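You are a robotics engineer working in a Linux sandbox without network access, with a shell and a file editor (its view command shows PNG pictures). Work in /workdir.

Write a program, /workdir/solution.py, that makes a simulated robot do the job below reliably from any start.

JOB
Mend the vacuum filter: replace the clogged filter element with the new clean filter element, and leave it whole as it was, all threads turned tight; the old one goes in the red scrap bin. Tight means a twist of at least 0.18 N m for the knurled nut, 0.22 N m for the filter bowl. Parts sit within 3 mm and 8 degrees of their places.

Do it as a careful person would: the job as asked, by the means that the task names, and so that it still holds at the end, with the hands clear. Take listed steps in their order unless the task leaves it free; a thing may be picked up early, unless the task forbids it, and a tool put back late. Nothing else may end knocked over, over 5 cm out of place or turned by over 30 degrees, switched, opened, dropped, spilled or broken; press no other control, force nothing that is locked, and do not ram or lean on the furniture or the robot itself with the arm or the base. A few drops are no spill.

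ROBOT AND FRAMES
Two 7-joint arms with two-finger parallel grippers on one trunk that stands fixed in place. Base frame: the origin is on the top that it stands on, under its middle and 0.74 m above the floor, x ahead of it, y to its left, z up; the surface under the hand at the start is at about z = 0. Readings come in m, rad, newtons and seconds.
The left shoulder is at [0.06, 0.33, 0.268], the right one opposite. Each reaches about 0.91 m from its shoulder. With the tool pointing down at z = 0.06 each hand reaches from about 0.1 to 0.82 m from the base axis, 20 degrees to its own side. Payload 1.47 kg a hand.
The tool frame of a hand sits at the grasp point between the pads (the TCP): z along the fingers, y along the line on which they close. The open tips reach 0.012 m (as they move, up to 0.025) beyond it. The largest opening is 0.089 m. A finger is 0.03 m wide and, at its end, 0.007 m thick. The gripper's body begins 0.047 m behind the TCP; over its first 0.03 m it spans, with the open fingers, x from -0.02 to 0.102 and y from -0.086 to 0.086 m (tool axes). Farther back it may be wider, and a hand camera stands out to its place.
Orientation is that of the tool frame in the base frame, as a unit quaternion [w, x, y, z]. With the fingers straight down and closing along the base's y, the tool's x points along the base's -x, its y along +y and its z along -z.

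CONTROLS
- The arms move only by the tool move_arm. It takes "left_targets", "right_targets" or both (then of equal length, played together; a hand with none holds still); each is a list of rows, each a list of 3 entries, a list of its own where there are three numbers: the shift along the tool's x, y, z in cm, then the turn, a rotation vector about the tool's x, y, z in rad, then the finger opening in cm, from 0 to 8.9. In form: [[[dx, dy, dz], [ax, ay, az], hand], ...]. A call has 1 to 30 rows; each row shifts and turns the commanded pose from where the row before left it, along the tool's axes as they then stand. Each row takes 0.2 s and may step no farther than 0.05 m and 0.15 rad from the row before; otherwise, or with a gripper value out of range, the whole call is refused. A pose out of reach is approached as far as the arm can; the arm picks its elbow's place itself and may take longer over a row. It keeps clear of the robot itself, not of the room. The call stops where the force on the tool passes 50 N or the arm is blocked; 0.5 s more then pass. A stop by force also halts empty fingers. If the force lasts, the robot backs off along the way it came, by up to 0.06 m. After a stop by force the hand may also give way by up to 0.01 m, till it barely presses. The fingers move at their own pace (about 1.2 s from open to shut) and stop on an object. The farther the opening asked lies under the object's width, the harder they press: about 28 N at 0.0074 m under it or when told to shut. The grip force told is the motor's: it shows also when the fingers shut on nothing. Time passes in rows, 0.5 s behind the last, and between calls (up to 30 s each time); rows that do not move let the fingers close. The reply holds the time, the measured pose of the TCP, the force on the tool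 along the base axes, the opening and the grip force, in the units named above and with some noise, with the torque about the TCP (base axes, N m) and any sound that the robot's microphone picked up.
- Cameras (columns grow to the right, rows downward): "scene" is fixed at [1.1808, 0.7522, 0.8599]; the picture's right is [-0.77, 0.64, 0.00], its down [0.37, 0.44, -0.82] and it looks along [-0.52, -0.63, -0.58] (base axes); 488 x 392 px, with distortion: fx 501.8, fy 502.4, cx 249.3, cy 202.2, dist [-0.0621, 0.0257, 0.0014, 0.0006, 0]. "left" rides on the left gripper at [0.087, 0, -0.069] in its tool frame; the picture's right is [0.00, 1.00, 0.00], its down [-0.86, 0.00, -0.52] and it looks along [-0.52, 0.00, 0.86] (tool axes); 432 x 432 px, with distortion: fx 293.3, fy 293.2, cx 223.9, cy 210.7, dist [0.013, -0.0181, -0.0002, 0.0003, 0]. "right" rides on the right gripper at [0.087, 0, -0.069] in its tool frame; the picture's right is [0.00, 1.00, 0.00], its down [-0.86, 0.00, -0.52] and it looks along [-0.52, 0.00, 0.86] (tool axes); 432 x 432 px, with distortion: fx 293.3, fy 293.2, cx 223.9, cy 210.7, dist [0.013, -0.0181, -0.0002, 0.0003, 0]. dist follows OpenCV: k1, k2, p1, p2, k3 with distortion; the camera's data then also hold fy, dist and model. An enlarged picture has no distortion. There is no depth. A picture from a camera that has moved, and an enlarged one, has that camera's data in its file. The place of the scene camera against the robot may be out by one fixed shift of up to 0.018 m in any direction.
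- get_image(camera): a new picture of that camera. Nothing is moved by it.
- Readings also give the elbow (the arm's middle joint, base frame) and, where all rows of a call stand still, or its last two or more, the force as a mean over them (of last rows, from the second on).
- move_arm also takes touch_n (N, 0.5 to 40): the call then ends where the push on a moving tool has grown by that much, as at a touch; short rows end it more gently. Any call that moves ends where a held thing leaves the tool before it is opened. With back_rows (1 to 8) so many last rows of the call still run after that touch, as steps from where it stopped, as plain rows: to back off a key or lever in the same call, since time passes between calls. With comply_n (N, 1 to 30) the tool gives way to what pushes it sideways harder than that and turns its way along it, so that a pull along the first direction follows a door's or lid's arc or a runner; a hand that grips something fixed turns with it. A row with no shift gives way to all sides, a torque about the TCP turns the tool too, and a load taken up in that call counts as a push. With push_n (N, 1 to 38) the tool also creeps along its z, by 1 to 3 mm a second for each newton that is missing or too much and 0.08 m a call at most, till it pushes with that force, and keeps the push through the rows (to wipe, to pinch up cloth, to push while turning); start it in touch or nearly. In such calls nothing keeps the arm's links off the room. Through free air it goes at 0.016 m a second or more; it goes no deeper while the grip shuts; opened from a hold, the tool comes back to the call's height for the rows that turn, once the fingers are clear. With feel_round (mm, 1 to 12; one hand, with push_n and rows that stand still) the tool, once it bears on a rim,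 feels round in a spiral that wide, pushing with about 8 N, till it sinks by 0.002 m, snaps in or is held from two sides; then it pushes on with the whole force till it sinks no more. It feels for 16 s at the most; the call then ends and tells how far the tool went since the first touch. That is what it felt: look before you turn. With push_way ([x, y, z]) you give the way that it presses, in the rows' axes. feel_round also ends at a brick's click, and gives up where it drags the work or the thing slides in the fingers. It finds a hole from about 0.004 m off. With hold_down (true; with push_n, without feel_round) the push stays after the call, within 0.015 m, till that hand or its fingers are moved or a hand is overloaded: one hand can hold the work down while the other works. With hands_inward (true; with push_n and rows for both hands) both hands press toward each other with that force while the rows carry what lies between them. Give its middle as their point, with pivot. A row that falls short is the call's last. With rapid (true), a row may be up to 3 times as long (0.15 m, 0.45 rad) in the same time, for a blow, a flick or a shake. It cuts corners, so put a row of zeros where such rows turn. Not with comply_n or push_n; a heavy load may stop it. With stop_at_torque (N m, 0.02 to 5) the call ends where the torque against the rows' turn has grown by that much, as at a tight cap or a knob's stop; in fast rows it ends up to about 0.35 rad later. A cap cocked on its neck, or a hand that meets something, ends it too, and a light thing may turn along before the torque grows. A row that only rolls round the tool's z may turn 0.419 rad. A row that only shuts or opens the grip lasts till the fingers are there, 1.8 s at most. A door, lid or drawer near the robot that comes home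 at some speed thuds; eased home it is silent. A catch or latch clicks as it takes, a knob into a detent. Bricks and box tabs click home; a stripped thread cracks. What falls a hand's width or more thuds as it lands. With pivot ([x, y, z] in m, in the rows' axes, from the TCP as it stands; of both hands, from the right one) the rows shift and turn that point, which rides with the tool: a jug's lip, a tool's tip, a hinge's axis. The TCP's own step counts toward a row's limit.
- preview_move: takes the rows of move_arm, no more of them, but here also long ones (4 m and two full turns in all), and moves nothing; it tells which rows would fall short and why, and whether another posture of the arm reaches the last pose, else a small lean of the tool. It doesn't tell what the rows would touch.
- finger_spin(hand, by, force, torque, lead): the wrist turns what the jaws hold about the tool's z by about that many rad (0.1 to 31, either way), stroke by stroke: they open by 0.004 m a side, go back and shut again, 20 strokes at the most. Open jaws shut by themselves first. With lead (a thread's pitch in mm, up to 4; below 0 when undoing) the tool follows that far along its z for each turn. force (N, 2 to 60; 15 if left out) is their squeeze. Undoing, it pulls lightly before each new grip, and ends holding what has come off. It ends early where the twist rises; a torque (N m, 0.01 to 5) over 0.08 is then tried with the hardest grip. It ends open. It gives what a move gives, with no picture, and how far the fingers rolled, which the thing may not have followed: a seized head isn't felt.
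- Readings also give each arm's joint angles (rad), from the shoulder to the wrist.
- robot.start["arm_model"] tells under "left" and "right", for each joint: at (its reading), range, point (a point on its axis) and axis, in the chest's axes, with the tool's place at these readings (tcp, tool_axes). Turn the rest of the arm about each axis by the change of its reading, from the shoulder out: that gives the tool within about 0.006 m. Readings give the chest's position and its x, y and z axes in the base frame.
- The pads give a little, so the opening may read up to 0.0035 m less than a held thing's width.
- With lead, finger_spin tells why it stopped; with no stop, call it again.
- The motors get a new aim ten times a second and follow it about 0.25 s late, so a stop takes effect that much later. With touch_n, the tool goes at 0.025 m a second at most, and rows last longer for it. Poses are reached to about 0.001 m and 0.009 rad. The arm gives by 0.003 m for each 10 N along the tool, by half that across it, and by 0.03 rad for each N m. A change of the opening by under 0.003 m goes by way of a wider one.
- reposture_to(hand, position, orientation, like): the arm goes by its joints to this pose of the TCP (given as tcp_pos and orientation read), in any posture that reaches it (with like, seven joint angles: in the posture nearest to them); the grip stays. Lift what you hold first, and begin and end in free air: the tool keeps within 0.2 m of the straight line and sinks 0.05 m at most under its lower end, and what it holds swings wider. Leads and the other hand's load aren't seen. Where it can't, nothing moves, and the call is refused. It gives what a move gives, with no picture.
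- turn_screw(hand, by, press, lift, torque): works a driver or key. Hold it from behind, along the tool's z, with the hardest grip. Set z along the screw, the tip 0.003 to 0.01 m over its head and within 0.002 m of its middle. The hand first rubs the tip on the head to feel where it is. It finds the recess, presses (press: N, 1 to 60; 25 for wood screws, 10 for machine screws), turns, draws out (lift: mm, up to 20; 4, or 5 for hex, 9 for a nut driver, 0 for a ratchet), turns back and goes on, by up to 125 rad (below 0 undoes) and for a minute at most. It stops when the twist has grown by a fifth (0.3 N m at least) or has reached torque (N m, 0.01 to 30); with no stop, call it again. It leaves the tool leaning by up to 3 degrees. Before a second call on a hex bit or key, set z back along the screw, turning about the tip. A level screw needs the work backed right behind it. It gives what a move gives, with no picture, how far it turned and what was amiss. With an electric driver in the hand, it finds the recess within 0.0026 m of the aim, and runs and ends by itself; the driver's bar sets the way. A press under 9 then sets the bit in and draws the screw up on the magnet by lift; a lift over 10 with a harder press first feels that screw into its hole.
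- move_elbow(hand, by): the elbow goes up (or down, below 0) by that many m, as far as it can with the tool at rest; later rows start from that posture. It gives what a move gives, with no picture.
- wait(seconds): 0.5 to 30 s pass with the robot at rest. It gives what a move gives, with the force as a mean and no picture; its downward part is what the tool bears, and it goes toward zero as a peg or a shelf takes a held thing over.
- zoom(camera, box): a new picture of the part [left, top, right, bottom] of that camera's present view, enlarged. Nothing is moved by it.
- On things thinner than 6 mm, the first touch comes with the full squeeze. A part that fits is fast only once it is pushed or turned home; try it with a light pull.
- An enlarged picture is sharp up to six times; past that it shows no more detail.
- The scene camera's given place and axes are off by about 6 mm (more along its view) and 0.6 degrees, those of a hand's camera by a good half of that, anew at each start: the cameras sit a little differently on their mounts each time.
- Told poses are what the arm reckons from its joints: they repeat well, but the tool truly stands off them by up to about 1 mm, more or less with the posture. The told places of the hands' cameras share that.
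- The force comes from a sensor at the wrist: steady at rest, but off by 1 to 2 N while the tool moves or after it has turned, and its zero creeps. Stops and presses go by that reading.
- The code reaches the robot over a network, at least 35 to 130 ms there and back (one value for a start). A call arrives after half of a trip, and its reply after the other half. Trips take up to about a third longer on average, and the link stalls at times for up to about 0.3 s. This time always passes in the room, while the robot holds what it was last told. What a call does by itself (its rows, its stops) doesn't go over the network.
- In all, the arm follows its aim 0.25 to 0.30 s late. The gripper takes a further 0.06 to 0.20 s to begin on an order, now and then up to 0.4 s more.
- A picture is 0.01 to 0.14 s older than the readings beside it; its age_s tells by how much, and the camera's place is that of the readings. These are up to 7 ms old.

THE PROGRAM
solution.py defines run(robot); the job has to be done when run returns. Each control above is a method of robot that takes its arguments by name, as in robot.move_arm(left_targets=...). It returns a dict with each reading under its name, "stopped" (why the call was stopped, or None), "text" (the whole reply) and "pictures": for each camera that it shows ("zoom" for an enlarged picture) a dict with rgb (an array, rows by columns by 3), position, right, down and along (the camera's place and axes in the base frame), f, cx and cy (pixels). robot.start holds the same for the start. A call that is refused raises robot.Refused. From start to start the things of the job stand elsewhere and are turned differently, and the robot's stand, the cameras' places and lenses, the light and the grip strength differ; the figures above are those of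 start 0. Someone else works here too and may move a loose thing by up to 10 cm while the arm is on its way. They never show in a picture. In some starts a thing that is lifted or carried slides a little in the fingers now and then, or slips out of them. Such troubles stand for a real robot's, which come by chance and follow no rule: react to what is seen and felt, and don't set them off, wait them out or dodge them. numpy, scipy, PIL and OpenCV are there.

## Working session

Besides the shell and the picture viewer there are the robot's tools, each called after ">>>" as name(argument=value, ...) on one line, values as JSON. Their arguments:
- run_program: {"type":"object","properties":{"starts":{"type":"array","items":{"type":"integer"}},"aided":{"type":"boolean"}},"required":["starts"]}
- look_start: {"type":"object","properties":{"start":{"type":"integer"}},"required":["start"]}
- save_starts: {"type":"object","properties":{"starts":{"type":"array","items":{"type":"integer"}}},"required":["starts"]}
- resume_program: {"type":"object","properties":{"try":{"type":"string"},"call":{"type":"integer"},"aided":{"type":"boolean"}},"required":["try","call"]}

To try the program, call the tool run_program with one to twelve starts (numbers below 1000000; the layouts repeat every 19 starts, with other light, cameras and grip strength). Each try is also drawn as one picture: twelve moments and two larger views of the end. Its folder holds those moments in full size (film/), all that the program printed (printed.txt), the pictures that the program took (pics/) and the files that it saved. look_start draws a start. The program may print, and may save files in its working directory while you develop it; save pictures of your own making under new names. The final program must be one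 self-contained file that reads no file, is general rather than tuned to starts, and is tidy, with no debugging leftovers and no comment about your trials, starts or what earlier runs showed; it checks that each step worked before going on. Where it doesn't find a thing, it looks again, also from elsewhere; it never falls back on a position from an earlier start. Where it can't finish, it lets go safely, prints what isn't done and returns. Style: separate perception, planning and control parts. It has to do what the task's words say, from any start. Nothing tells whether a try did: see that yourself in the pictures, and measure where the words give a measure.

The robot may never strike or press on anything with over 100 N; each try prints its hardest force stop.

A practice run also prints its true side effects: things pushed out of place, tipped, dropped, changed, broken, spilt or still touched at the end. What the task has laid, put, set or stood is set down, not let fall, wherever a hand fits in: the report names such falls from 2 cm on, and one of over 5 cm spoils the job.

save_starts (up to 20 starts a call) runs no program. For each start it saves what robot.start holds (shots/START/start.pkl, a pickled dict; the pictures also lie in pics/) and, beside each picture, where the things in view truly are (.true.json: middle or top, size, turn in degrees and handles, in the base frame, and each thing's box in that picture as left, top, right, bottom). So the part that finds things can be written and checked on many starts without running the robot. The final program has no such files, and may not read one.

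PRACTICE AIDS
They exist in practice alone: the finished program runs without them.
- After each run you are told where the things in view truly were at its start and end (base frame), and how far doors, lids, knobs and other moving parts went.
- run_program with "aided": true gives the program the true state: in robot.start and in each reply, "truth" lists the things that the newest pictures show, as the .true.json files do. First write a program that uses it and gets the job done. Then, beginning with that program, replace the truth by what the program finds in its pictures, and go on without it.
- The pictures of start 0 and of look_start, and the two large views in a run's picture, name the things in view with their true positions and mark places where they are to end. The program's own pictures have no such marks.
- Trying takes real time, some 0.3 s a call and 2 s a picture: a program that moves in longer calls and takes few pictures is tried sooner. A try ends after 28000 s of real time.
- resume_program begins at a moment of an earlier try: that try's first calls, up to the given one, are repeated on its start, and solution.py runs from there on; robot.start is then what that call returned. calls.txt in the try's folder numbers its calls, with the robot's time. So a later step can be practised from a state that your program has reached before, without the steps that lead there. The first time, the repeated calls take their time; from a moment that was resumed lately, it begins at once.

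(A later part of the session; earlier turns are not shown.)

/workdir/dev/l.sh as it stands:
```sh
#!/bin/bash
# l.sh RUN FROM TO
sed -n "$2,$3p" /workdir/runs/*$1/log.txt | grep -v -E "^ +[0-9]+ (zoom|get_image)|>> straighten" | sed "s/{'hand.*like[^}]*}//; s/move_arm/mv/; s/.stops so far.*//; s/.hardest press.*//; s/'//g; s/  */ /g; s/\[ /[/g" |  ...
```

```bash
cd /workdir; cat src/20_planning.py src/30_control.py
```

```text
# ======================================================================== planning

SWINGS = np.linspace(-2.4, 2.4, 17)     # yaws of the tool, from the way that the arm points
TILTS = (-0.6, -0.45, -0.25, 0.0, 0.25, 0.5, 0.7, 0.97)     # a quarter turn that keeps the hand off the table


def bearing(side, point):
    """The way that the arm points when it works at the point."""
    x, y, _ = point - SHOULDERS[side]
    return float(np.arctan2(y, x))


def spare_reach(side, places, tool_z=-UP):
    """How far each place of the TCP is from being too far off, or too near, for the arm."""
    flange = places - 0.247 * tool_z - SHOULDERS[side]
    along = flange @ tool_z
    across = np.linalg.norm(flange - along[..., None] * tool_z, axis=-1)
    return np.minimum(0.644 - np.hypot(along, across - 0.076), apart(flange, np.zeros(3)) - 0.17)


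def forearm_balls(side, place, axes):
    """Balls, in the frame of a tool that stands so, that fill the wrist and the forearm with the elbow up."""
    inward = -heading(bearing(side, place)) @ axes
    wrist = np.r_[0.076 * unit(inward[:2]), -0.25]
    line = SHOULDERS[side] - place - axes @ wrist
    bend = np.sqrt(max(0.324 ** 2 - line @ line / 4, 0))
    elbow = 0.55 * line + (bend - 0.07) * unit(np.cross(np.cross(line, UP), line))
    return np.array([(*wrist + share * elbow @ axes, 0.055) for share in (0, 0.25, 0.5, 0.75)])


def strain(side, pose):
    """0 if the wrist is well bent down in that pose, 1 or more if it is so straight that the forearm may roll over."""
    wrist, *_, elbow = forearm_balls(side, pose.pos, pose.axes)[:, :3] @ pose.axes.T + pose.pos
    bend = np.cross(unit(wrist - elbow), pose.axes[:, 2]) @ heading(bearing(side, wrist) + np.pi / 2)
    return max(0.4 - bend, 0) / 0.3


def way_round(side, start, goal):
    """Poses from one to the other: straight, or in an arc where that would pass near the arm's own foot."""
    shoulder = SHOULDERS[side]
    if apart(np.linspace(start.pos, goal.pos, 9), shoulder).min() > 0.25:
        return [start, goal]
    ends = [(bearing(side, pose.pos), apart(pose.pos, shoulder), pose.pos[2], pose.yaw, pose.tilt) for pose in (start, goal)]
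    arc = np.linspace(*ends, int(abs(ends[0][0] - ends[1][0]) / 0.4) + 2)[1:-1]
    return [start, *(Pose(at(shoulder + out * heading(way), z), yaw, tilt) for way, out, z, yaw, tilt in arc), goal]


def swing_of(side, pose):
    return pose.yaw - bearing(side, pose.pos)


def turns_much(side, start, goal):
    return abs(swing_of(side, start) - swing_of(side, goal)) > 0.8


def way_across(side, start, goal, share):
    """Poses from one to the other. A large turn of the wrist is made on the spot, after that share of the way."""
    if not turns_much(side, start, goal):
        return way_round(side, start, goal)
    place = start.pos + share * (goal.pos - start.pos)
    before, after = (Pose(place, bearing(side, place) + swing_of(side, pose)) for pose in (start, goal))
    return way_round(side, start, before) + way_round(side, after, goal)


def lowest(pose, balls):
    """Height of the balls' lowest point over the TCP."""
    return (balls[:, :3] @ pose.axes[2] - balls[:, 3]).min()


def passing_gap(part):
    """A finger gap that passes round the part."""
    return 2 * part.radius + 0.019


def upright_tilt(grip):
    """The tilt of the tool at which a part, lying so in the tool frame, is upright."""
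    tilt = float(np.arctan2(grip.axis[0], -grip.axis[2]))
    return tilt if abs(tilt) > 0.025 else 0.0


def resting_tilt(grip):
    """A tilt at which the part can be put on the table, and by how many quarter turns it is then from upright."""
    tilts = wrapped(upright_tilt(grip) + np.pi / 2 * np.array([0, 1, -1, 2]))
    allowed = np.clip(tilts, TILTS[0] - 0.05, TILTS[-1] + 0.08)
    best = np.argmax(abs(tilts - allowed) < 0.15)
    return round(float(allowed[best]), 6), (0, 1, 1, 2)[best]


def grip_on(part, lie, place, axes):
    """How the part lies in the frame of a tool that stands so, once the fingers have centred it."""
    grip = Lie(((lie.foot - place) @ axes) * [1, 0, 1], unit((lie.axis @ axes) * [1, 0, 1]))
    if part.reversible and abs(upright_tilt(grip) - np.mean(TILTS)) > np.pi / 2:
        return Lie(grip.point(part.height), -grip.axis)
    return grip


def regrips(part, grip, tilt):
    """How often the part has to be put down and taken anew before it is well held, upright at that tilt."""
    slid = grip.point(part.hold) - PAD * UP
    if abs(upright_tilt(grip) - tilt) < 0.1 and abs(slid[0]) < 0.01 and abs(slid[2]) < 0.003 + 0.15 * part.height:
        return 0
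    return 1 + resting_tilt(grip)[1]


def rested(part, lie):
    """How a part comes to rest on the table when it is let go so, just over it."""
    axis = np.sign(lie.axis[2]) * UP if abs(lie.axis[2]) > 0.7 else unit(at(lie.axis, 0))
    lie = lie_about(part, lie.middle(part), axis)
    return lie.moved(-lie.bottom(part) * UP)


def loaded_balls(part, grip, gap):
    """Balls that fill the hand, opened so far, and the part in it."""
    skin = grip.skin(part)
    return np.vstack([hand_balls(gap), np.c_[skin, np.zeros(len(skin))]])


class Bench:
    """What is known of the table and the things on it, and the choice of poses and ways among them."""

    def __init__(self, views, stud, scrap_bin=None):
        self.views, self.stud, self.bin = views, stud, None
        self.fitted = [OLD, CAP, NUT, BOWL]
        self.loose, self.lost = {}, {}
        self.cells = grid((0.35, 0.0), 0.8, 0.005)
        self.bare = bare_table(views, self.cells)
        self.mark(apart(self.cells, stud) < 0.08)
        scrap_bin = scrap_bin or find_bin(views)
        if scrap_bin:
            self.put_bin(scrap_bin, views)
        self.leaflet = find_leaflet(self.cells, self.bare, stud)
        self.inland = 0.005 * ndimage.distance_transform_edt(table_top(self.bare))

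    # ---- what is where

    def mark(self, known):
        """Note cells as known. What is neither that nor bare table counts as clutter: leaflet, wall, table's edge."""
        self.bare |= known | ndimage.binary_closing(self.bare | known, np.ones((4, 4)))
        self.clutter = 0.005 * (ndimage.distance_transform_edt(self.bare) - ndimage.distance_transform_edt(~self.bare))
        self.bulky = 0.005 * ndimage.distance_transform_edt(self.clutter > -0.04) - 0.04

    def put_bin(self, scrap_bin, views):
        self.bin = scrap_bin
        from_bin, red = self.from_bin(self.cells), np.any([view.shows("red", self.cells) for view in views], 0)
        self.mark((from_bin < 0.02) | (from_bin < 0.1) & red)

    def lose(self, part, near):
        self.fitted = [other for other in self.fitted if other is not part]
        self.loose.pop(part, None)
        self.lost[part] = near

    def note(self, part, lie):
        self.lost.pop(part, None)
        if apart(lie.foot, self.stud) < 0.0025 and lie.axis[2] > 0.99 and lie.foot[2] < part.seat + 1.4 * part.travel + 0.001:
            self.fitted.append(part)
        else:
            self.loose[part] = lie
            self.mark(apart(self.cells, lie.middle(part)) < part.radius + 0.015)

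    def lookup(self, chart, points):
        index = ((points[..., :2] - self.cells[0, 0, :2]) / 0.005).reshape(-1, 2).T
        return ndimage.map_coordinates(chart, index, order=1, mode="nearest").reshape(points.shape[:-1])

    def from_bin(self, points, box=BIN_OUTSIDE):
        return outside_box((points - self.bin[0]) @ about_z(self.bin[1]), box)

    def is_scrapped(self):
        return OLD in self.loose and self.from_bin(self.loose[OLD].middle(OLD), BIN_INSIDE) < 0 \
            and self.loose[OLD].bottom(OLD) < 0.02

    def filter_top(self):
        askew = [lie.skin(part)[:, 2].max() for part, lie in self.loose.items() if apart(lie.foot, self.stud) < 0.03]
        return max([STUD_TOP, *askew, *(STUD_TOP + 0.8 * part.height for part in self.lost),
                    *(part.seat + part.height for part in self.fitted)])

    def posts(self, but=None):
        """Upright cylinders (middle, radius, height) round the robot's feet, the filter and the loose parts."""
        posts = [*ROBOT_POSTS, (self.stud, 0.073, 0.014), (self.stud, 0.055, 0.05),
                 (self.stud, 0.04 if self.lost else 0.005, self.filter_top())]
        posts += [(self.stud, part.radius, part.seat + part.height) for part in self.fitted]
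        for part, lie in self.loose.items():
            if part is not but:
                skin = lie.skin(part)
                posts.append((lie.middle(part), apart(skin, lie.middle(part)).max(), skin[:, 2].max()))
        return posts

    def is_open(self, points):
        """Whether a part can lie at each point: on the table, and not within the robot or something bulky."""
        gaps = [apart(points, middle) - radius for middle, radius, _ in ROBOT_POSTS]
        return np.min([*gaps, self.lookup(self.inland, points), self.lookup(self.bulky, points)], 0) > 0.005

    def is_free(self, part, lie):
        """Whether the part can lie so, without being inside anything that is known."""
        middle = lie.middle(part)
        others = [other.middle(its) for its, other in self.loose.items()]
        others += [at(self.stud, its.seat + its.height / 2) for its in self.fitted if its.reversible and part.reversible]
        return self.is_open(middle) and all(np.linalg.norm(middle - other) > 0.012 for other in others)

    def floor(self, part, point):
        """Height of what the part would lie on at that point."""
        if apart(point, self.stud) < 0.001:
            return part.seat + part.travel
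        return BIN_FLOOR if self.from_bin(point) < 0 else 0.0

    def suspects(self, views, part, tried=()):
        """Places, other than the tried ones, at which a lost part may have its middle, the likeliest first."""
        near, middle = self.lost[part], np.mean([view.eye for view in views[-3:]], 0)
        points = grid(middle, 0.48, 0.004)[..., None, :] + np.array([0.01, 0.03, 0.05])[:, None] * UP
        score = find_loose(views, part, points)
        by_filter = apart(points, self.stud) < 0.09
        score[by_filter] -= 0.8 * np.maximum(find_loose(self.views, part, points[by_filter]), 0)
        places = peaks(points, score * self.is_open(points) * (1 - apart(points, near)), 0.05, 12)
        if apart(near, self.stud) < 0.15 and BOWL not in self.fitted:
            first = int(apart(near, self.stud) > 0.04)
            rises = np.arange(0.01, STUD_TOP - part.seat + 0.005, 0.033)[:2]
            places[first:first] = [at(self.stud, part.seat + part.height / 2 + rise) for rise in rises]
        return [place for place in places if all(np.linalg.norm(place - old) > 0.012 for old in tried)][:4]

    # ---- room to move

    def clearance(self, side, points, but=None):
        """Distance of points on that arm from everything but the table top and the named part."""
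        z, clutter = points[..., 2], self.lookup(self.clutter, points)
        sides = [(apart(points, middle) - radius, z - top) for middle, radius, top in self.posts(but)]
        sides.append((apart(points, SHOULDERS[OTHER[side]]) - 0.12, abs(z - 0.27) - 0.17))
        if self.bin:
            sides.append((np.maximum(self.from_bin(points), -self.from_bin(points, BIN_INSIDE)), z - BIN_RIM))
        if self.leaflet:
            local = (points - self.leaflet[0]) @ about_z(self.leaflet[1])
            before = np.sin(LEAFLET_LEAN) * z - np.cos(LEAFLET_LEAN) * (local[..., 1] - LEAFLET[1]) - 0.005
            sides.append((outside_box(local, LEAFLET) - 0.005, np.maximum(before, z - LEAFLET_TOP)))
        gaps = [np.where((a > 0) & (b > 0), np.hypot(a, b), np.maximum(a, b)) for a, b in sides]
        slope = np.max([clutter, 0.37 * (z - 0.03) + 0.93 * clutter, z - 0.27], 0)
        return np.min([*gaps, slope, self.lookup(self.inland, points)], 0)

    def room(self, side, pose, balls, but=None, enough=0.025):
        """The least clearance of the balls and the forearm in a pose, which may have many places."""
        balls = np.vstack([balls, forearm_balls(side, pose.pos.reshape(-1, 3).mean(0), pose.axes)])
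        gaps = self.clearance(side, pose.pos[..., None, :] + balls[:, :3] @ pose.axes.T, but) - balls[:, 3]
        return np.minimum(gaps.min(-1), enough) + 0.05 * (np.minimum(gaps, 0.05).mean(-1) - 0.05)

    def route(self, side, start, goal, balls, loaded):
        """Poses that lead to the goal with room to spare. A load is kept low, so that it cannot fall far."""
        ends = start.pos[2], goal.pos[2]
        heights = np.unique([*ends, *np.arange(min(ends), 0.41, 0.012)])
        ways = [way_across(side, start.at(0), goal.at(0), share) for share in (0.5, 1, 0)]
        return best_of(self.profile(side, way, heights, ends, balls, 25 * loaded)
                       for way in ways[:3 if turns_much(side, start, goal) else 1])[1]

    def profile(self, side, way, heights, ends, balls, dread):
        """Merit and poses of the best level and upright legs along a way, where each metre of height costs the dread."""
        poses = [way[0], *(pose for here, there in zip(way, way[1:]) for pose in here.steps_to(there, 0.02))]
        cost, choices = np.where(heights == ends[0], 0.0, np.inf), []
        for pose in poses:
            column = pose.moved(heights[:, None] * UP)
            room = np.min([self.room(side, column, balls, enough=0.015), heights + lowest(pose, balls),
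                           spare_reach(side, column.pos, pose.axes[:, 2])], 0)
            toll = 1 + dread * heights + ((0.015 - room) / 0.003) ** 2
            climb = np.r_[0, np.cumsum((toll[1:] + toll[:-1]) * np.diff(heights) / 0.04)]
            total = (cost + toll / 2)[:, None] + abs(climb[:, None] - climb) + (heights[:, None] != heights) + toll / 2
            cost = total.min(0)
            choices.append(total.argmin(0))
        level, legs = np.searchsorted(heights, ends[1]), []
        merit = -cost[level]
        for pose, choice in zip(poses[::-1], choices[::-1]):
            legs += [pose.at(heights[level]), pose.at(heights[choice[level]])]
            level = choice[level]
        return merit, legs[::-1]

    def handiest_side(self, open_room):
        """The arm that best reaches filter and bin; of two that do about as well, the one toward the open room."""
        things = np.array([self.stud, self.stud, self.bin[0] if self.bin else self.stud])
        things[:, 1] += np.copysign(0.06, open_room[1])
        return min(SHOULDERS, key=lambda side: ((apart(things, SHOULDERS[side]) - 0.43) ** 4).sum())

    def lookout(self, side, point):
        """The place nearest over the point at which the hand can turn round, clear of walls and of the robot."""
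        cells, out = self.cells, apart(self.cells, SHOULDERS[side])
        room = np.min([out - 0.28, 0.6 - out, apart(cells, SHOULDERS[OTHER[side]]) - 0.26,
                       apart(cells, np.zeros(3)) - 0.16, cells[..., 0] - 0.12, self.inland - 0.14], 0)
        merit = 10 * np.minimum(room, 0) - apart(cells, point)
< truncated lines 284-329 >
...xis[0]) - way + np.pi / 2 * (by_ends + np.array([0, 2])))
        poses = [pose_with(np.array([-0.015 * np.sign(tilt), 0, TIP]), lie.middle(part) + tip * UP, way + turn, tilt)
                 for turn, tilt in product(turns, (0.0, 0.3, -0.3, 0.6, -0.6))]
        return best_first((self.room(side, pose, hand_balls(gap), part) + 0.01 * (by_ends - abs(pose.tilt)), pose)
                          for pose in poses), gap

    def free_spots(self, part, sides):
        """Places near the filter where the part is clear of everything and in easy reach of those arms."""
        spots = grid(self.stud, 0.4, 0.01)
        gaps = [self.lookup(self.clutter, spots) - 0.04, self.from_bin(spots) - 0.015]
        gaps += [apart(spots, middle) - radius - 0.4 * min(top, 0.25) for middle, radius, top in self.posts(part)]
        gaps += [apart(spots, SHOULDERS[OTHER[side]]) - 0.19 for side in sides]
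        room = np.minimum(np.min(gaps, 0) - part.radius - 0.3 * part.height, 0.042)
        reach = np.minimum(np.min([spare_reach(side, spots + 0.15 * UP) for side in sides], 0), 0.11)
        merit = room + 0.4 * reach + 2 * np.minimum(reach - 0.01, 0) - 0.2 * apart(spots, self.stud)
        merit[(room < 0) | (reach < 0)] = -1
        return [(merit[apart(spots, spot) == 0][0], spot) for spot in peaks(spots, merit, -1, 40)]

    def resting_poses(self, side, taker, part, grip, swing):
        """Poses that put a held part on the table, as nearly upright as can be, for the taker to take it again."""
        tilt, quarters = resting_tilt(grip)
        balls, options = loaded_balls(part, grip, passing_gap(part)), []
        for (merit, spot), turn in product(self.free_spots(part, {side, taker}), SWINGS):
            middle = at(spot, part.radius if quarters == 1 else part.height / 2)
            poses = [pose_with(grip.middle(part), middle, bearing(side, spot) + turn, tilt)]
            if quarters == 1:
                x, y, _ = poses[0].axes @ grip.axis
                poses.append(pose_with(PAD * UP, middle, np.arctan2(y, x), TILTS[0]))
                merit -= 0.02 * abs(wrapped(poses[1].yaw - bearing(taker, spot)))
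            reach = min(spare_reach(side, pose.pos + 0.1 * UP, pose.axes[:, 2]) for pose in poses)
            if reach > 0:
                merit += 3 * min(self.room(side, pose, balls, part) for pose in poses) + 0.5 * min(reach, 0.08)
                options.append((merit - 0.005 * abs(turn - swing) - 0.045 * strain(side, poses[0]), poses[0]))
        return best_first(options)

    def stud_poses(self, side, tool_point, z, balls, tilt, swing):
        """Poses that bring a point of the tool to that height on the filter's axis."""
        poses = [pose_with(tool_point, at(self.stud, z), bearing(side, self.stud) + turn, tilt) for turn in SWINGS]
        return best_first((self.room(side, pose, balls[balls[:, 2] < -0.05]) - 0.002 * abs(turn - swing), pose)
                          for turn, pose in zip(SWINGS, poses))

    def bin_poses(self, side, grip, tilts):
        """Poses that stand the gripped old element in the bin, or hold it just over its floor."""
        local = np.array(list(product(np.linspace(-0.015, 0.015, 5), np.linspace(-0.025, 0.045, 8), (0, 0.007, 0.014))))
        places = local @ about_z(self.bin[1]).T + self.bin[0]
        balls, options = loaded_balls(OLD, grip, 2 * OLD.radius + 0.008), []
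        for turn, tilt in product(np.linspace(-2.6, 2.6, 27), tilts):
            pose = pose_with(grip.middle(OLD), np.zeros(3), bearing(side, self.bin[0]) + turn, tilt)
            pose = replace(pose, pos=places + at(pose.pos, BIN_FLOOR - (grip.skin(OLD) @ pose.axes[2]).min()))
            reach = np.minimum(*(spare_reach(side, pose.pos + z * UP, pose.axes[:, 2]) for z in (0, 0.09)))
            if reach.max() > 0:
                merit = (self.room(side, pose, balls, OLD, 0.015) - 0.5 * local[:, 2] + 0.2 * np.minimum(reach, 0.02)
                         - 0.005 * abs(tilt) - 0.02 * abs(tilt - upright_tilt(grip)) - 0.0003 * abs(turn) - (reach < 0))
                options.append((merit.max(), replace(pose, pos=pose.pos[merit.argmax()])))
        return best_first(options)

    def scrap_poses(self, side):
        """Poses in the bin for all the tilts with which the old element might be taken."""
        ups = {tilt: Pose(np.zeros(3), 0.0, tilt).axes[2] for tilt in TILTS[:-1]}
        return best_first(option for tilt, up in ups.items()
                          for option in self.bin_poses(side, Lie(PAD * UP - OLD.hold * up, up), [tilt]))

# ======================================================================== control

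class Trouble(Exception):
    """A step did not work."""


class Lost(Trouble):
    """A part is not where it was thought to be."""

    def __init__(self, part, how, near=None):
        super().__init__(f"the {part.name} {how}")
        self.part, self.near = part, near


class Arm:
    """One arm with its gripper and camera. It keeps track of the pose that the robot was last told."""

    def __init__(self, robot, side):
        self.robot, self.side = robot, side
        self.sense = 1 if side == "left" else -1    # the joints of the two arms count in opposite ways
        self.reading = robot.start
        self.gap = WIDE_OPEN
        self.part = self.grip = None
        self.parked = False
        self.eye_shift, self.gains = np.zeros(3), np.ones(3)
        self.home = np.array([HOME_AHEAD, *self.place[1:]])
        self.lens = dict(robot.start["pictures"][side])
        self.lens["position"] = np.array(self.lens["position"]) - self.place
        for key in ("position", "right", "down", "along"):
            self.lens[key] = np.array(self.lens[key]) @ self.axes
        self.adopt_measured()

    def read(self, name):
        return np.array(self.reading[f"{self.side}_{name}"], float)

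    @property
    def place(self):
        return self.read("tcp_pos")

    @property
    def axes(self):
        return Rotation.from_quat(np.roll(self.read("orientation"), -1)).as_matrix()

    @property
    def wrist(self):
        """The last joint's angle, counted like yaw."""
        return self.sense * self.read("joint angles")[6]

    @property
    def swing(self):
        return swing_of(self.side, self.pose)

    def adopt_measured(self):
        """Go on from where the tool is measured to be."""
        axes = self.told_axes = self.axes
        near = bearing(self.side, self.place) + self.wrist
        yaw = near + wrapped(np.arctan2(axes[0, 1], -axes[1, 1]) - near)
        tilt = np.arctan2(axes[2, 0], -axes[2, 2])
        self.pose = Pose(self.place, yaw, tilt if abs(tilt) > 0.025 else 0.0)

    def rows(self, poses, gap):
        place, axes, rows = self.pose.pos, self.told_axes, []
        for pose in poses:
            turn = Rotation.from_matrix(axes.T @ pose.axes).as_rotvec()
            rows.append([np.round(100 * (pose.pos - place) @ axes, 5).tolist(), np.round(turn, 7).tolist(), round(100 * gap, 2)])
            place, axes = pose.pos, pose.axes
        return rows

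    def steps(self, goals, step):
        poses = [] if np.allclose(self.told_axes, self.pose.axes) else [self.pose]
        for start, goal in zip((self.pose, *goals), goals):
            if not start.equals(goal):
                poses += start.steps_to(goal, step)
        return poses or [self.pose]

    def can_go(self, *goals):
        poses = self.steps(goals, 0.08)
        poses = poses[::-1][::len(poses) // 30 + 1][::-1]
        try:
            return "every row is in reach" in self.robot.preview_move(**{f"{self.side}_targets": self.rows(poses, self.gap)})
        except self.robot.Refused:
            return False

    def move(self, *goals, step=0.04, loaded=False, **options):
        """Go through the poses. True if a touch or twist that was asked for ended the move."""
        poses = self.steps(goals, step)
        self.parked = False
        while poses:
            batch, poses = poses[:30], poses[30:]
            self.reading = self.robot.move_arm(**{f"{self.side}_targets": self.rows(batch, self.gap)}, **options)
            self.pose, self.told_axes = batch[-1], batch[-1].axes
            stopped = self.reading["stopped"]
            miss = np.linalg.norm(self.place - self.pose.pos) + 0.05 * np.linalg.norm(self.axes - self.told_axes)
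            if stopped and "touch_n" in options and apart(self.place, self.pose.pos) < 0.003:
                self.pose = self.pose.at(self.place[2])
            elif stopped or "push_n" in options or miss > (0.008 if loaded else 0.0025):
                self.adopt_measured()
            self.check_load(self.place if stopped else batch[len(batch) // 2].pos)
            if stopped and options or "push_n" in options:
                return True
            if stopped or miss > 0.01:
                raise Trouble(f"the {self.side} arm did not get where it was sent")
        return False

    def lower(self, z, force=4):
        """Go straight down to that height. True if something was touched first."""
        return self.move(self.pose.at(z), step=0.005, touch_n=force)

    def touch_down(self, expected, beyond, force):
        """Go straight down to a touch, slowly from just before the expected depth to that far beyond it."""
        depths = np.arange(max(expected - 0.005, 0), expected + beyond, 0.0015)
        self.move(*(self.pose.moved(-depth * UP) for depth in depths), step=0.005, touch_n=force)

    def open(self, gap):
        self.part, self.gap = None, gap
        self.move(loaded=True)

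    def holds(self, part):
        return abs(self.read("finger_gap") - 2 * part.radius) < 0.0045

    def check_load(self, near):
        if self.part and not self.holds(self.part):
            part, self.part = self.part, None
            raise Lost(part, "slipped out of the fingers", near)

    def shut(self, part):
        self.gap = 2 * part.radius - 0.01
        self.move(loaded=True)
        if not self.holds(part) or self.read("finger_force") < 8:
            self.move(loaded=True)
        if not self.holds(part):
            self.open(passing_gap(part))
            raise Lost(part, "is not between the fingers")

    def take(self, part, lie):
        """Note that the part, lying so, is now in the hand."""
        self.part, self.grip = part, grip_on(part, lie, self.place, self.axes)

    def held(self):
        return Lie(self.place + self.axes @ self.grip.foot, self.axes @ self.grip.axis)

    def balls(self):
        """Balls that fill the hand and what it holds, which may have slid down in the fingers."""
        if not self.part:
            return hand_balls(self.gap)
        return loaded_balls(self.part, self.grip.moved(-0.2 * self.part.height * self.axes[2]), passing_gap(self.part))

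    def finger_spin(self, **arguments):
        self.reading = self.robot.finger_spin(hand=self.side, force=60, **arguments)
        self.adopt_measured()

    def reposture(self, pose, like=None):
        """Go to the pose by the joints: near the given angles, or else with the elbow up and the wrist untwisted."""
        way = bearing(self.side, pose.pos)
        like = like or [-self.sense * way, 0.2, 0.0, 1.8, 0.0, 1.1, self.sense * (pose.yaw - way)]
        orientation = np.roll(Rotation.from_matrix(pose.axes).as_quat(), 1)
        self.reading = self.robot.reposture_to(hand=self.side, position=pose.pos.tolist(),
                                               orientation=orientation.tolist(), like=list(map(float, like)))
        self.pose, self.told_axes, self.parked = pose, pose.axes, False
        if self.reading["stopped"]:
            self.adopt_measured()
        self.check_load(pose.pos)
        if self.reading["stopped"]:
            raise Trouble(f"the {self.side} arm did not get where it was sent")

    def fly(self, *poses):
        """Go through the poses in free air. The last joint alone makes a turn on the spot, so that the elbow stays."""
        legs = [(here.equals(replace(there, yaw=here.yaw)) and not there.tilt, there)
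                for here, there in zip((self.pose, *poses), poses) if not here.equals(there)]
        for on_the_spot, group in groupby(legs, lambda leg: leg[0]):
            goals = [goal for _, goal in group]
            if on_the_spot:
                last_joint = self.sense * (self.wrist + goals[-1].yaw - self.pose.yaw)
                self.reposture(goals[-1], [*self.read("joint angles")[:6], last_joint])
            else:
                self.move(*goals, step=0.025 if self.part else 0.04)

    def is_contorted(self):
        """Whether upper arm or forearm has rolled over, or the wrist is so straight that it soon might."""
        angles = self.read("joint angles")
        return max(abs(angles[2]), abs(angles[4])) > 1.5 or angles[5] < 0.25

    def raise_elbow(self, limit):
        """Bring the elbow back over the line from shoulder to hand, if it has strayed beyond the limit."""
        across = heading(bearing(self.side, self.place - 0.247 * self.axes[:, 2]) + np.pi / 2)
        if abs((self.read("elbow") - SHOULDERS[self.side]) @ across) > limit:
            self.reading = self.robot.move_elbow(hand=self.side, by=0.2)

    def way_up(self):
        """Poses from home to upright over the arm's own foot, along which the elbow does not stick out."""
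        way = bearing(self.side, self.home)
        places = [at(SHOULDERS[self.side] + out * heading(way), z) for out, z in ((0.33, 0.56), (0.22, 0.63))]
        return [Pose(place, way) for place in (self.home, *places)]

    def park(self):
        """Stand the arm up, out of the other arm's way."""
        self.fly(*self.way_up())
        self.parked = True

    def unpark(self):
        self.move(*self.way_up()[::-1])

    def would_see(self, pose, point):
        lens = View(self.lens, hidden=finger_corners(WIDE_OPEN))
        return lens.sees((grid(point, 0.03, 0.03) + point[2] * UP - pose.pos) @ pose.axes).all()

    def picture(self, hidden=()):
        hidden = [*hidden, *finger_corners(float(self.read("finger_gap"))) @ self.axes.T + self.place]
        if self.part:
            hidden.append(self.held().skin(self.part))
        picture = self.robot.get_image(camera=self.side)["pictures"][self.side]
        return View(picture, self.axes @ self.eye_shift, hidden, self.gains)

    def close_up(self, points, margin):
        """An enlarged view of the points and that much around them."""
        lens = View(self.lens, self.eye_shift)
        pixels, depths = lens.project((points - self.place) @ self.axes)
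        size = min(lens.clear.shape)
        half = np.clip(np.ptp(pixels, axis=0).max() / 2 + margin * lens.focal[0] / depths.mean(), size / 12, size / 2)
        middle = np.clip((pixels.min(0) + pixels.max(0)) / 2, half, size - half)
        box = np.rint(np.r_[middle - half, middle + half]).astype(int).tolist()
        picture = self.robot.zoom(camera=self.side, box=box)["pictures"]["zoom"]
        return View(picture, self.axes @ self.eye_shift, gains=self.gains)
```

```bash
cd /workdir; ls runs/052_start360 | head; wc -l runs/052_start360/log.txt; grep -n "!!\|>> put_in_bin\|>> set_down" runs/052_start360/log.txt | cut -c1-200 | tail -40
```

```text
calls.txt
film
film.png
log.txt
pics
printed.txt
rec.pkl
solution.py
424 runs/052_start360/log.txt
117:>> set_down [Pose[449.5  80.   83.4],1.83,0.00,0.0746]
199:>> set_down [Pose[579.5 100.   27.1],1.98,0.00,0.0442]
224:>> set_down [Pose[369.5 -29.4  26.7],1.54,0.00,0.0597]
245:>> put_in_bin []
255:>> set_down [Pose[858.3  57.7  71.6],-0.32,0.70,0.0441]
257:!! set_down Lost('the clogged element slipped out of the fingers')
372:!! pick_up Trouble('the clogged element is out of reach')
380:!! pick_up Trouble('the clogged element is out of reach')
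388:!! pick_up Trouble('the clogged element is out of reach')
396:!! pick_up Trouble('the clogged element is out of reach')
404:!! pick_up Trouble('the clogged element is out of reach')
412:!! pick_up Trouble('the clogged element is out of reach')
420:!! pick_up Trouble('the clogged element is out of reach')
```

```bash
cd /workdir; sed -n 283,331p src/20_planning.py; W=220 dev/l.sh 052_start360 226 385
```

```text
        merit = 10 * np.minimum(room, 0) - apart(cells, point)
        return at(cells[np.unravel_index(merit.argmax(), merit.shape)], 0.31)

    # ---- poses, each with its merit and best first

    def grip_poses(self, side, part, tilt, swing):
        """Poses for taking a loose part that is wanted upright at that tilt."""
        lie = self.loose[part]
        way, lying = bearing(side, lie.foot), np.hypot(*lie.axis[:2])
        along = wrapped(np.arctan2(lie.axis[1], lie.axis[0]) - way + np.array([0, np.pi]))
        place = lie.point(part.height / 2 + (part.hold - part.height / 2) * lie.axis[2])
        balls, options = np.vstack([hand_balls(passing_gap(part)), hand_balls(2 * part.radius)]), []
        for turn, lean, aside in product(along[abs(along) < 2.8] if lying > 0.15 else SWINGS, {tilt, *TILTS}, (0, 0.007, -0.007)):
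            pad = PAD * UP + lying ** 2 * np.array([np.copysign(0.005, lean - 0.2), 0, 0.006])
            pose = pose_with(pad, place + aside * heading(way + turn), way + turn, lean)
            pose = pose.at(max(pose.pos[2], max(lie.bottom(part), 0) + finger_depth(lean) + 0.0005))
            if spare_reach(side, np.array([pose.pos, pose.pos + 0.1 * UP]), pose.axes[:, 2]).min() > 0:
                work = 0.02 * regrips(part, grip_on(part, lie, pose.pos, pose.axes), tilt)
                work += 0.01 * abs(lean - tilt) + 1.3 * abs(aside) + 0.0005 * abs(turn - swing) + 0.03 * strain(side, pose)
                room = self.room(side, pose, balls, part)
                sight = self.clearance(side, np.linspace(lie.middle(part), pose.pos + pose.axes @ CAMERA, 16), part).min()
                options.append((room + 3 * min(room - 0.003, 0) + 0.6 * min(sight - 0.008, 0) - work, pose))
        return best_first(options)

    def way_out(self, side, part, least, by_ends):
        """The shift that frees a part which has rolled against something, or None if both fingers have the least room."""
        lie = self.loose[part]
        if abs(lie.axis[2]) > 0.3:
            return None
        middle, across = lie.middle(part), unit(np.cross(lie.axis, UP))
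        ways = [about_z(angle) @ across for angle in np.arange(0, 6, np.pi / 4 if by_ends else np.pi)]
        shifts = np.arange(0, 0.1, 0.012)[:, None, None] * ways
        fingers = shifts[..., None, :] + middle - 0.008 * UP + np.outer([1, -1], across) * (part.radius + 0.012)
        room = self.clearance(side, fingers, part)
        if self.from_bin(middle, BIN_INSIDE) > 0:
            room = np.minimum(room, self.from_bin(fingers))
        room = np.minimum(room.min(-1), 0.025) - 0.03 * np.linalg.norm(shifts, axis=-1)
        passage = np.minimum(self.clearance(side, shifts[..., None, :] + lie.skin(part), part), 0).mean(-1)
        room[np.minimum.accumulate(passage) < passage[0] - 0.0002] = -1
        return shifts.reshape(-1, 3)[room.argmax()] if room[0, 0] < min(least, room.max() - 0.004) else None

    def drag_poses(self, side, part, by_ends):
        """Poses with the fingers at the ends of a lying part, or else astride its back; and their gap."""
        lie = self.loose[part]
        gap, tip = (part.height + 0.014, -0.007) if by_ends else (1.4 * part.radius, 0.7 * part.radius)
        way = bearing(side, lie.foot)
        turns = wrapped(np.arctan2(lie.axis[1], lie.axis[0]) - way + np.pi / 2 * (by_ends + np.array([0, 2])))
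        poses = [pose_with(np.array([-0.015 * np.sign(tilt), 0, TIP]), lie.middle(part) + tip * UP, way + turn, tilt)
                 for turn, tilt in product(turns, (0.0, 0.3, -0.3, 0.6, -0.6))]
 150 258.6 l mv 1 [369.6 -29.8 26.4] F [0.0, -0.1, 0.0] Tz 0.0 gap 0.0591 0.0 q [1. 0.4 -0.1 2.2 0.1 0.6 2.3] el -0.01 
 151 259.9 l mv 3 [368.7 -29.1 124.7] F [0.2, -0.3, -0.1] Tz 0.0 gap 0.0591 0.2 q [1. 0.2 -0.2 2.2 0. 0.8 2.4] el -0.01 
>> scrap []
 = reachable [[0.0011,Pose[857.9 57.8 71.9],-0.32,0.70]] [0.0011,Pose[857.9 57.8 71.9],-0.32,0.70] 0.3s
>> take_off [clogged element,0.7000]
 = reachable [[0.0231,Pose[574.2 -46.4 96.9],0.88,0.70]] [0.0231,Pose[574.2 -46.4 96.9],0.88,0.70] 0.1s
 154 262.8 l reposture_t 0 [369. -29.1 124.9] F [-0.2, -0.2, 0.3] Tz 0.01 gap 0.0591 0.1 q [0.9 0.2 -0.1 2.2 0. 0.8 1.5] el -0.0 
 155 265.9 l mv 12 [574.1 -46.8 153.6] F [0.2, -0.3, 0.1] Tz 0.02 gap 0.0531 0.1 q [1.1 0.8 -0.3 1.3 -0.5 1.2 1.9] el -0.09 
 = fit_on_stud [clogged element] [0.8514,Lie[579.9 -39.5 42.9][-0. 0. 1.]] 0.2s
 157 269.4 l mv 12 {touch_n: 6} [574.2 -45.9 97.2] F [-0.1, 0.1, 0.1] Tz -0.01 gap 0.0531 0.0 q [1.1 0.8 -0.3 1.4 -0.5 1.1 2. ] el -0.09 
 158 270.9 l mv 1 [574.2 -45.9 97.5] F [0.0, 0.2, 0.5] Tz -0.02 gap 0.0336 22.5 q [1.1 0.8 -0.3 1.4 -0.5 1.1 2. ] el -0.09 
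>> lift [clogged element,Lie[579.5 -40. 42.9][0. 0. 1.]]
>> take [clogged element,Lie[579.5 -40. 42.9][0. 0. 1.]]
 = grip Lie[-29.1 0. 46.9][0.64 0. -0.76]
 159 272.1 l mv 3 {touch_n: 12} [574.1 -45.9 104.9] F [-0.3, 0.1, -0.4] Tz -0.03 gap 0.0336 22.8 q [1.1 0.8 -0.3 1.4 -0.5 1.2 2. ] el -0.09 
 160 273.8 l mv 4 [573.9 -46.7 191.9] F [0.1, -0.1, -0.4] Tz 0.01 gap 0.0336 23.1 q [1.1 0.7 -0.3 1.3 -0.5 1.3 1.9] el -0.08 
>> fetch [clogged element,left,0.7000]
>> put_in_bin []
 = reachable [[0.0010,Pose[858.3 57.7 71.6],-0.32,0.70]] [0.0010,Pose[858.3 57.7 71.6],-0.32,0.70] 0.3s
 162 276.5 l mv 5 [574. -46.2 191.7] F [-0.1, 0.0, -0.5] Tz 0.0 gap 0.0336 23.0 q [0.7 0.6 -0.1 1.3 0.1 1.2 1.5] el -0.01 
 163 279.0 l reposture_t 0 [573.9 -46.8 193.1] F [-0.1, 0.0, -0.4] Tz 0.0 gap 0.0336 22.8 q [0.7 0.6 -0.1 1.3 0.1 1.2 -0. ] el -0.01 
 164 283.4 l mv 18 [858.5 58.1 166. ] F [-0.2, -0.9, -0.7] Tz 0.11 gap 0.0331 22.1 q [0.4 1.1 -0.1 0.9 0.2 0.5 -0.1] el -0.01 
 = fit_held [clogged element] [0.8316,Lie[866.6 55.4 110.6][0. 0. 1.]] 0.3s
>> take [clogged element,Lie[866.6 55.4 110.6][0. 0. 1.]]
 = grip Lie[-29. -0. 47.9][0.64 0. -0.76]
>> set_down [Pose[858.3 57.7 71.6],-0.32,0.70,0.0441]
 167 288.8 l mv 30 {touch_n: 3} [858.6 57.4 75. ] F [0.2, 0.0, 0.0] Tz -0.01 gap 0.0244 0.2 q [0.4 1.2 -0.1 0.9 0.2 0.3 -0.1] el -0.01 {stopped: 21 (left hand): touch}
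!! set_down Lost(the clogged element slipped out of the fingers)
 168 289.9 l mv 2 [858.5 57.6 127.3] F [0.1, -0.1, -0.2] Tz 0.0 gap 0.0244 0.1 q [0.4 1.1 -0.1 0.9 0.2 0.4 -0.1] el -0.01 
>> locate [clogged element]
 169 294.5 l mv 18 [624.7 130.1 310.2] F [0.0, -0.1, -0.4] Tz 0.0 gap 0.0883 0.1 q [0.4 0.4 -0.1 1.2 0.1 1.5 -0. ] el -0.01 
 170 297.7 l reposture_t 0 [625.1 130.2 310.1] F [-0.1, -0.1, -0.2] Tz 0.0 gap 0.0888 0.2 q [0.5 0.5 -0.2 1.2 0.1 1.5 2.1] el -0.01 
 172 301.1 l reposture_t 0 [625.2 129.8 309.9] F [-0.1, -0.2, -0.1] Tz 0.0 gap 0.0888 0.0 q [0.4 0.5 -0.1 1.2 0.1 1.5 -0. ] el -0.01 
 174 304.6 l reposture_t 0 [624.9 130.4 310. ] F [-0.1, 0.2, 0.0] Tz -0.01 gap 0.0888 0.1 q [0.4 0.5 -0.1 1.2 0. 1.5 -2.1] el -0.0 
 = suspects [[.,.,.]] [[0.8447 0.0586 0.05 ],[0.8767 0.0466 0.01 ],[0.8167 -0.0174 0.01 ],[0.6327 0.0066 0.05 ]] 0.5s
>> examine [clogged element,[0.8447 0.0586 0.05 ]]
 176 306.4 l reposture_t 0 [624.8 129.9 309.9] F [0.2, 0.0, 0.1] Tz 0.0 gap 0.0888 0.1 q [0.4 0.5 -0.1 1.2 0.1 1.5 -1.8] el -0.01 
 = fit_anyhow [clogged element] [0.0000,Lie[875.9 63.6 4.6][-0.63 -0.02 0.78]] 2.5s
 = examine [clogged element] [0.0000,Lie[875.9 63.6 4.6][-0.63 -0.02 0.78]] 2.5s
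>> examine [clogged element,[0.8767 0.0466 0.01 ]]
 179 314.5 l reposture_t 0 [625.1 130. 309.9] F [-0.4, 0.2, 0.0] Tz 0.0 gap 0.0888 0.0 q [0.4 0.5 -0.2 1.2 0.1 1.5 2.1] el -0.01 
 = fit_anyhow [clogged element] [0.0000,Lie[870.6 63.1 12.4][-0.63 -0.02 0.78]] 1.8s
 = examine [clogged element] [0.0000,Lie[870.6 63.1 12.4][-0.63 -0.02 0.78]] 2.0s
>> examine [clogged element,[0.8167 -0.0174 0.01 ]]
 181 317.8 l mv 3 [604.8 79.7 310.4] F [0.0, -0.1, 0.1] Tz -0.01 gap 0.0888 0.0 q [0.5 0.5 -0.1 1.2 0.1 1.5 2.1] el -0.01 
 183 319.2 l reposture_t 0 [605.2 80.1 309.6] F [0.2, 0.0, 0.3] Tz 0.01 gap 0.0888 0.1 q [0.5 0.5 -0.1 1.2 0. 1.5 1.8] el -0.01 
 185 324.6 l reposture_t 0 [605. 80.3 309.8] F [-0.2, 0.1, 0.0] Tz -0.01 gap 0.0888 0.0 q [0.5 0.5 -0.1 1.2 0. 1.5 -2.1] el -0.0 
 = fit_anyhow [clogged element] [0.2011,Lie[816.2 -9.7 56. ][-0. 0. -1.]] 2.9s
 = examine [clogged element] [0.2011,Lie[816.2 -9.7 56. ][-0. 0. -1.]] 3.1s
>> examine [clogged element,[0.6327 0.0066 0.05 ]]
 187 328.9 l mv 3 [585.1 39.7 310.1] F [-0.4, 0.5, 0.2] Tz -0.01 gap 0.0888 0.1 q [0.5 0.5 -0. 1.2 0. 1.5 -2.1] el -0.0 
 189 332.4 l reposture_t 0 [584.9 40.1 310.5] F [0.0, -0.4, 0.3] Tz -0.01 gap 0.0888 0.2 q [0.5 0.5 -0. 1.2 0. 1.5 -0. ] el -0.0 
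 191 335.8 l reposture_t 0 [584.7 39.8 310. ] F [0.2, 0.1, 0.2] Tz -0.02 gap 0.0888 0.0 q [0.5 0.5 -0. 1.2 0. 1.5 2.1] el -0.0 
 = fit_anyhow [clogged element] [0.0000,Lie[633.8 2.7 25.9][-0.77 -0.6 0.23]] 7.9s
 = examine [clogged element] [0.0000,Lie[633.8 2.7 25.9][-0.77 -0.6 0.23]] 8.1s
 193 345.5 l mv 5 [625. 129.5 310.5] F [0.1, -0.3, -0.2] Tz -0.01 gap 0.0888 0.2 q [0.4 0.5 -0.1 1.2 0. 1.5 2.1] el -0.01 
 195 348.9 l reposture_t 0 [624.9 129.7 310. ] F [-0.2, -0.2, 0.0] Tz -0.01 gap 0.0888 0.0 q [0.4 0.5 -0.1 1.2 0. 1.5 -0. ] el -0.0 
 197 352.3 l reposture_t 0 [624.6 129.6 310. ] F [0.3, -0.1, 0.1] Tz -0.01 gap 0.0888 0.0 q [0.4 0.4 -0.1 1.2 0. 1.5 -2.1] el -0.0 
 = suspects [[.,.,.]] [[0.6444 -0.0617 0.03 ],[0.5404 0.0063 0.05 ],[0.7924 -0.1177 0.03 ],[0.7844 -0.0057 0.05 ]] 0.5s
>> examine [clogged element,[0.6444 -0.0617 0.03 ]]
 199 355.3 l mv 8 [560.3 -0.1 309.9] F [0.4, 0.2, 0.0] Tz -0.02 gap 0.0888 0.1 q [0.5 0.5 0.1 1.2 -0. 1.5 -2.1] el 0.0 
 201 359.4 l reposture_t 0 [559.8 -0.2 309.5] F [0.1, 0.1, 0.2] Tz -0.01 gap 0.0888 0.1 q [0.6 0.5 0. 1.2 -0. 1.5 0.6] el 0.0 
 203 362.1 l reposture_t 0 [559.8 -0.1 309.8] F [-0.1, -0.2, 0.1] Tz 0.0 gap 0.0888 0.0 q [0.6 0.4 0. 1.2 -0. 1.5 2.1] el 0.0 
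 = fit_anyhow [clogged element] [0.0000,Lie[653.8 -57.8 36.8][-1. 0.02 -0.01]] 4.5s
 = examine [clogged element] [0.0000,Lie[653.8 -57.8 36.8][-1. 0.02 -0.01]] 4.7s
>> examine [clogged element,[0.5404 0.0063 0.05 ]]
 205 368.4 l mv 5 [539.9 4.9 210.9] F [0.2, -0.4, 0.5] Tz -0.01 gap 0.0888 0.0 q [0.6 0.4 0. 1.6 -0. 1.2 2.1] el 0.0 
 207 371.9 l reposture_t 0 [539.9 5.2 210. ] F [-0.2, -0.3, 0.0] Tz -0.01 gap 0.0888 0.0 q [0.6 0.4 0. 1.6 -0. 1.2 0. ] el 0.0 
 209 375.3 l reposture_t 0 [540.2 5.1 209.7] F [0.0, 0.1, 0.2] Tz -0.01 gap 0.0888 0.0 q [0.5 0.4 0.1 1.6 -0. 1.2 -2.1] el 0.01 
 = fit_anyhow [clogged element] [0.0000,Lie[527.6 4.4 25.5][0.73 -0.63 0.27]] 5.5s
 = examine [clogged element] [0.0000,Lie[527.6 4.4 25.5][0.73 -0.63 0.27]] 5.7s
>> examine [clogged element,[0.7924 -0.1177 0.03 ]]
 = examine [clogged element] [0.0000,None] 0.0s
>> examine [clogged element,[0.7844 -0.0057 0.05 ]]
 211 383.2 l mv 8 [604.7 80. 310.1] F [0.0, -0.4, 0.1] Tz -0.02 gap 0.0888 0.1 q [0.4 0.5 0. 1.2 -0. 1.5 -2.1] el 0.0 
 213 384.9 l reposture_t 0 [605. 80.5 309.8] F [0.5, -0.4, 0.0] Tz -0.01 gap 0.0888 0.0 q [0.4 0.5 0.1 1.2 -0. 1.5 -1.5] el 0.0 
 215 390.0 l reposture_t 0 [605. 80.2 310.1] F [-0.1, -0.3, -0.2] Tz -0.01 gap 0.0888 0.0 q [0.4 0.5 0. 1.2 -0. 1.5 2.1] el 0.0 
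 = fit_anyhow [clogged element] [0.3032,Lie[804. 47.7 46.6][-0.22 -0.97 -0.11]] 5.9s
 = examine [clogged element] [0.3032,Lie[804. 47.7 46.6][-0.22 -0.97 -0.11]] 6.1s
 217 398.9 l mv 11 [654.3 274.8 309.6] F [0.2, -0.4, -0.1] Tz -0.01 gap 0.0888 0.0 q [0.2 0.4 -0.1 1.2 0.1 1.5 2.1] el -0.01 
 219 402.3 l reposture_t 0 [654.7 275.2 310.1] F [0.0, -0.2, 0.2] Tz 0.0 gap 0.0888 0.2 q [0.1 0.4 -0.1 1.2 0. 1.5 -0. ] el -0.01 
 221 405.7 l reposture_t 0 [654.8 275.1 309.7] F [-0.1, -0.3, 0.1] Tz -0.01 gap 0.0888 0.0 q [0.2 0.4 -0.1 1.2 0. 1.5 -2.1] el -0.01 
 = suspects [[.,.,.]] [[0.634 0.0273 0.05 ],[0.874 0.0153 0.01 ],[0.546 0.0233 0.05 ],[0.894 0.1353 0.01 ]] 0.6s
>> examine [clogged element,[0.634 0.0273 0.05 ]]
 223 409.6 l mv 12 [589.7 49.7 310.6] F [-0.2, -0.3, -0.1] Tz -0.02 gap 0.0888 0.1 q [0.4 0.5 0.1 1.2 -0. 1.5 -2.1] el 0.01 
 225 413.0 l reposture_t 0 [589.9 50. 309.8] F [-0.4, -0.1, 0.1] Tz 0.0 gap 0.0888 0.1 q [0.4 0.5 0.1 1.2 -0. 1.5 0. ] el 0.01 
 227 416.4 l reposture_t 0 [590. 50.5 309.6] F [-0.2, -0.1, 0.1] Tz -0.01 gap 0.0888 0.1 q [0.4 0.5 0.1 1.2 -0. 1.5 2.1] el 0.01 
 = fit_anyhow [clogged element] [0.0000,Lie[611.2 47. 17.1][-0.03 -1. 0. ]] 7.0s
 = examine [clogged element] [0.0000,Lie[611.2 47. 17.1][-0.03 -1. 0. ]] 7.3s
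>> examine [clogged element,[0.874 0.0153 0.01 ]]
 = examine [clogged element] [0.0000,None] 0.0s
>> examine [clogged element,[0.546 0.0233 0.05 ]]
 229 425.5 l mv 6 [545.2 24.6 210.8] F [-0.1, -0.6, 0.2] Tz -0.01 gap 0.0888 0.1 q [0.5 0.4 0.1 1.6 -0. 1.2 2.1] el 0.01 
 231 428.9 l reposture_t 0 [545. 24.7 210.1] F [0.2, -0.6, 0.0] Tz -0.01 gap 0.0888 0.2 q [0.4 0.4 0.1 1.6 -0.1 1.2 0. ] el 0.01 
 233 432.4 l reposture_t 0 [544.9 24.7 210. ] F [0.0, -0.1, 0.2] Tz 0.0 gap 0.0888 0.1 q [0.4 0.4 0.2 1.6 -0.1 1.2 -2.1] el 0.01 
 = fit_anyhow [clogged element] [0.0000,Lie[568.7 46.5 66.6][-0. -1. -0.05]] 5.1s
 = examine [clogged element] [0.0000,Lie[568.7 46.5 66.6][-0. -1. -0.05]] 5.3s
>> examine [clogged element,[0.894 0.1353 0.01 ]]
 235 441.2 l mv 14 [645.1 200.4 309.7] F [-0.2, -0.5, -0.2] Tz 0.0 gap 0.0888 0.1 q [0.2 0.5 0.1 1.2 -0. 1.5 -2.1] el 0.0 
 = fit_anyhow [clogged element] [0.5140,Lie[879.7 88.3 11.3][0.31 0.87 0.38]] 1.0s
 = examine [clogged element] [0.5140,Lie[879.7 88.3 11.3][0.31 0.87 0.38]] 1.1s
>> scrap []
 = reachable [[0.0011,Pose[857.9 57.8 71.9],-0.32,0.70]] [0.0011,Pose[857.9 57.8 71.9],-0.32,0.70] 0.2s
>> fetch [clogged element,left,0.7000]
>> pick_up [clogged element,left,0.7000]
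>> make_room [clogged element]
!! pick_up Trouble(the clogged element is out of reach)
>> scrap []
 = reachable [[0.0011,Pose[857.9 57.8 71.9],-0.32,0.70]] [0.0011,Pose[857.9 57.8 71.9],-0.32,0.70] 0.2s
>> fetch [clogged element,left,0.7000]
>> pick_up [clogged element,left,0.7000]
>> make_room [clogged element]
!! pick_up Trouble(the clogged element is out of reach)
>> scrap []
 = reachable [[0.0011,Pose[857.9 57.8 71.9],-0.32,0.70]] [0.0011,Pose[857.9 57.8 71.9],-0.32,0.70] 0.2s
>> fetch [clogged element,left,0.7000]
```

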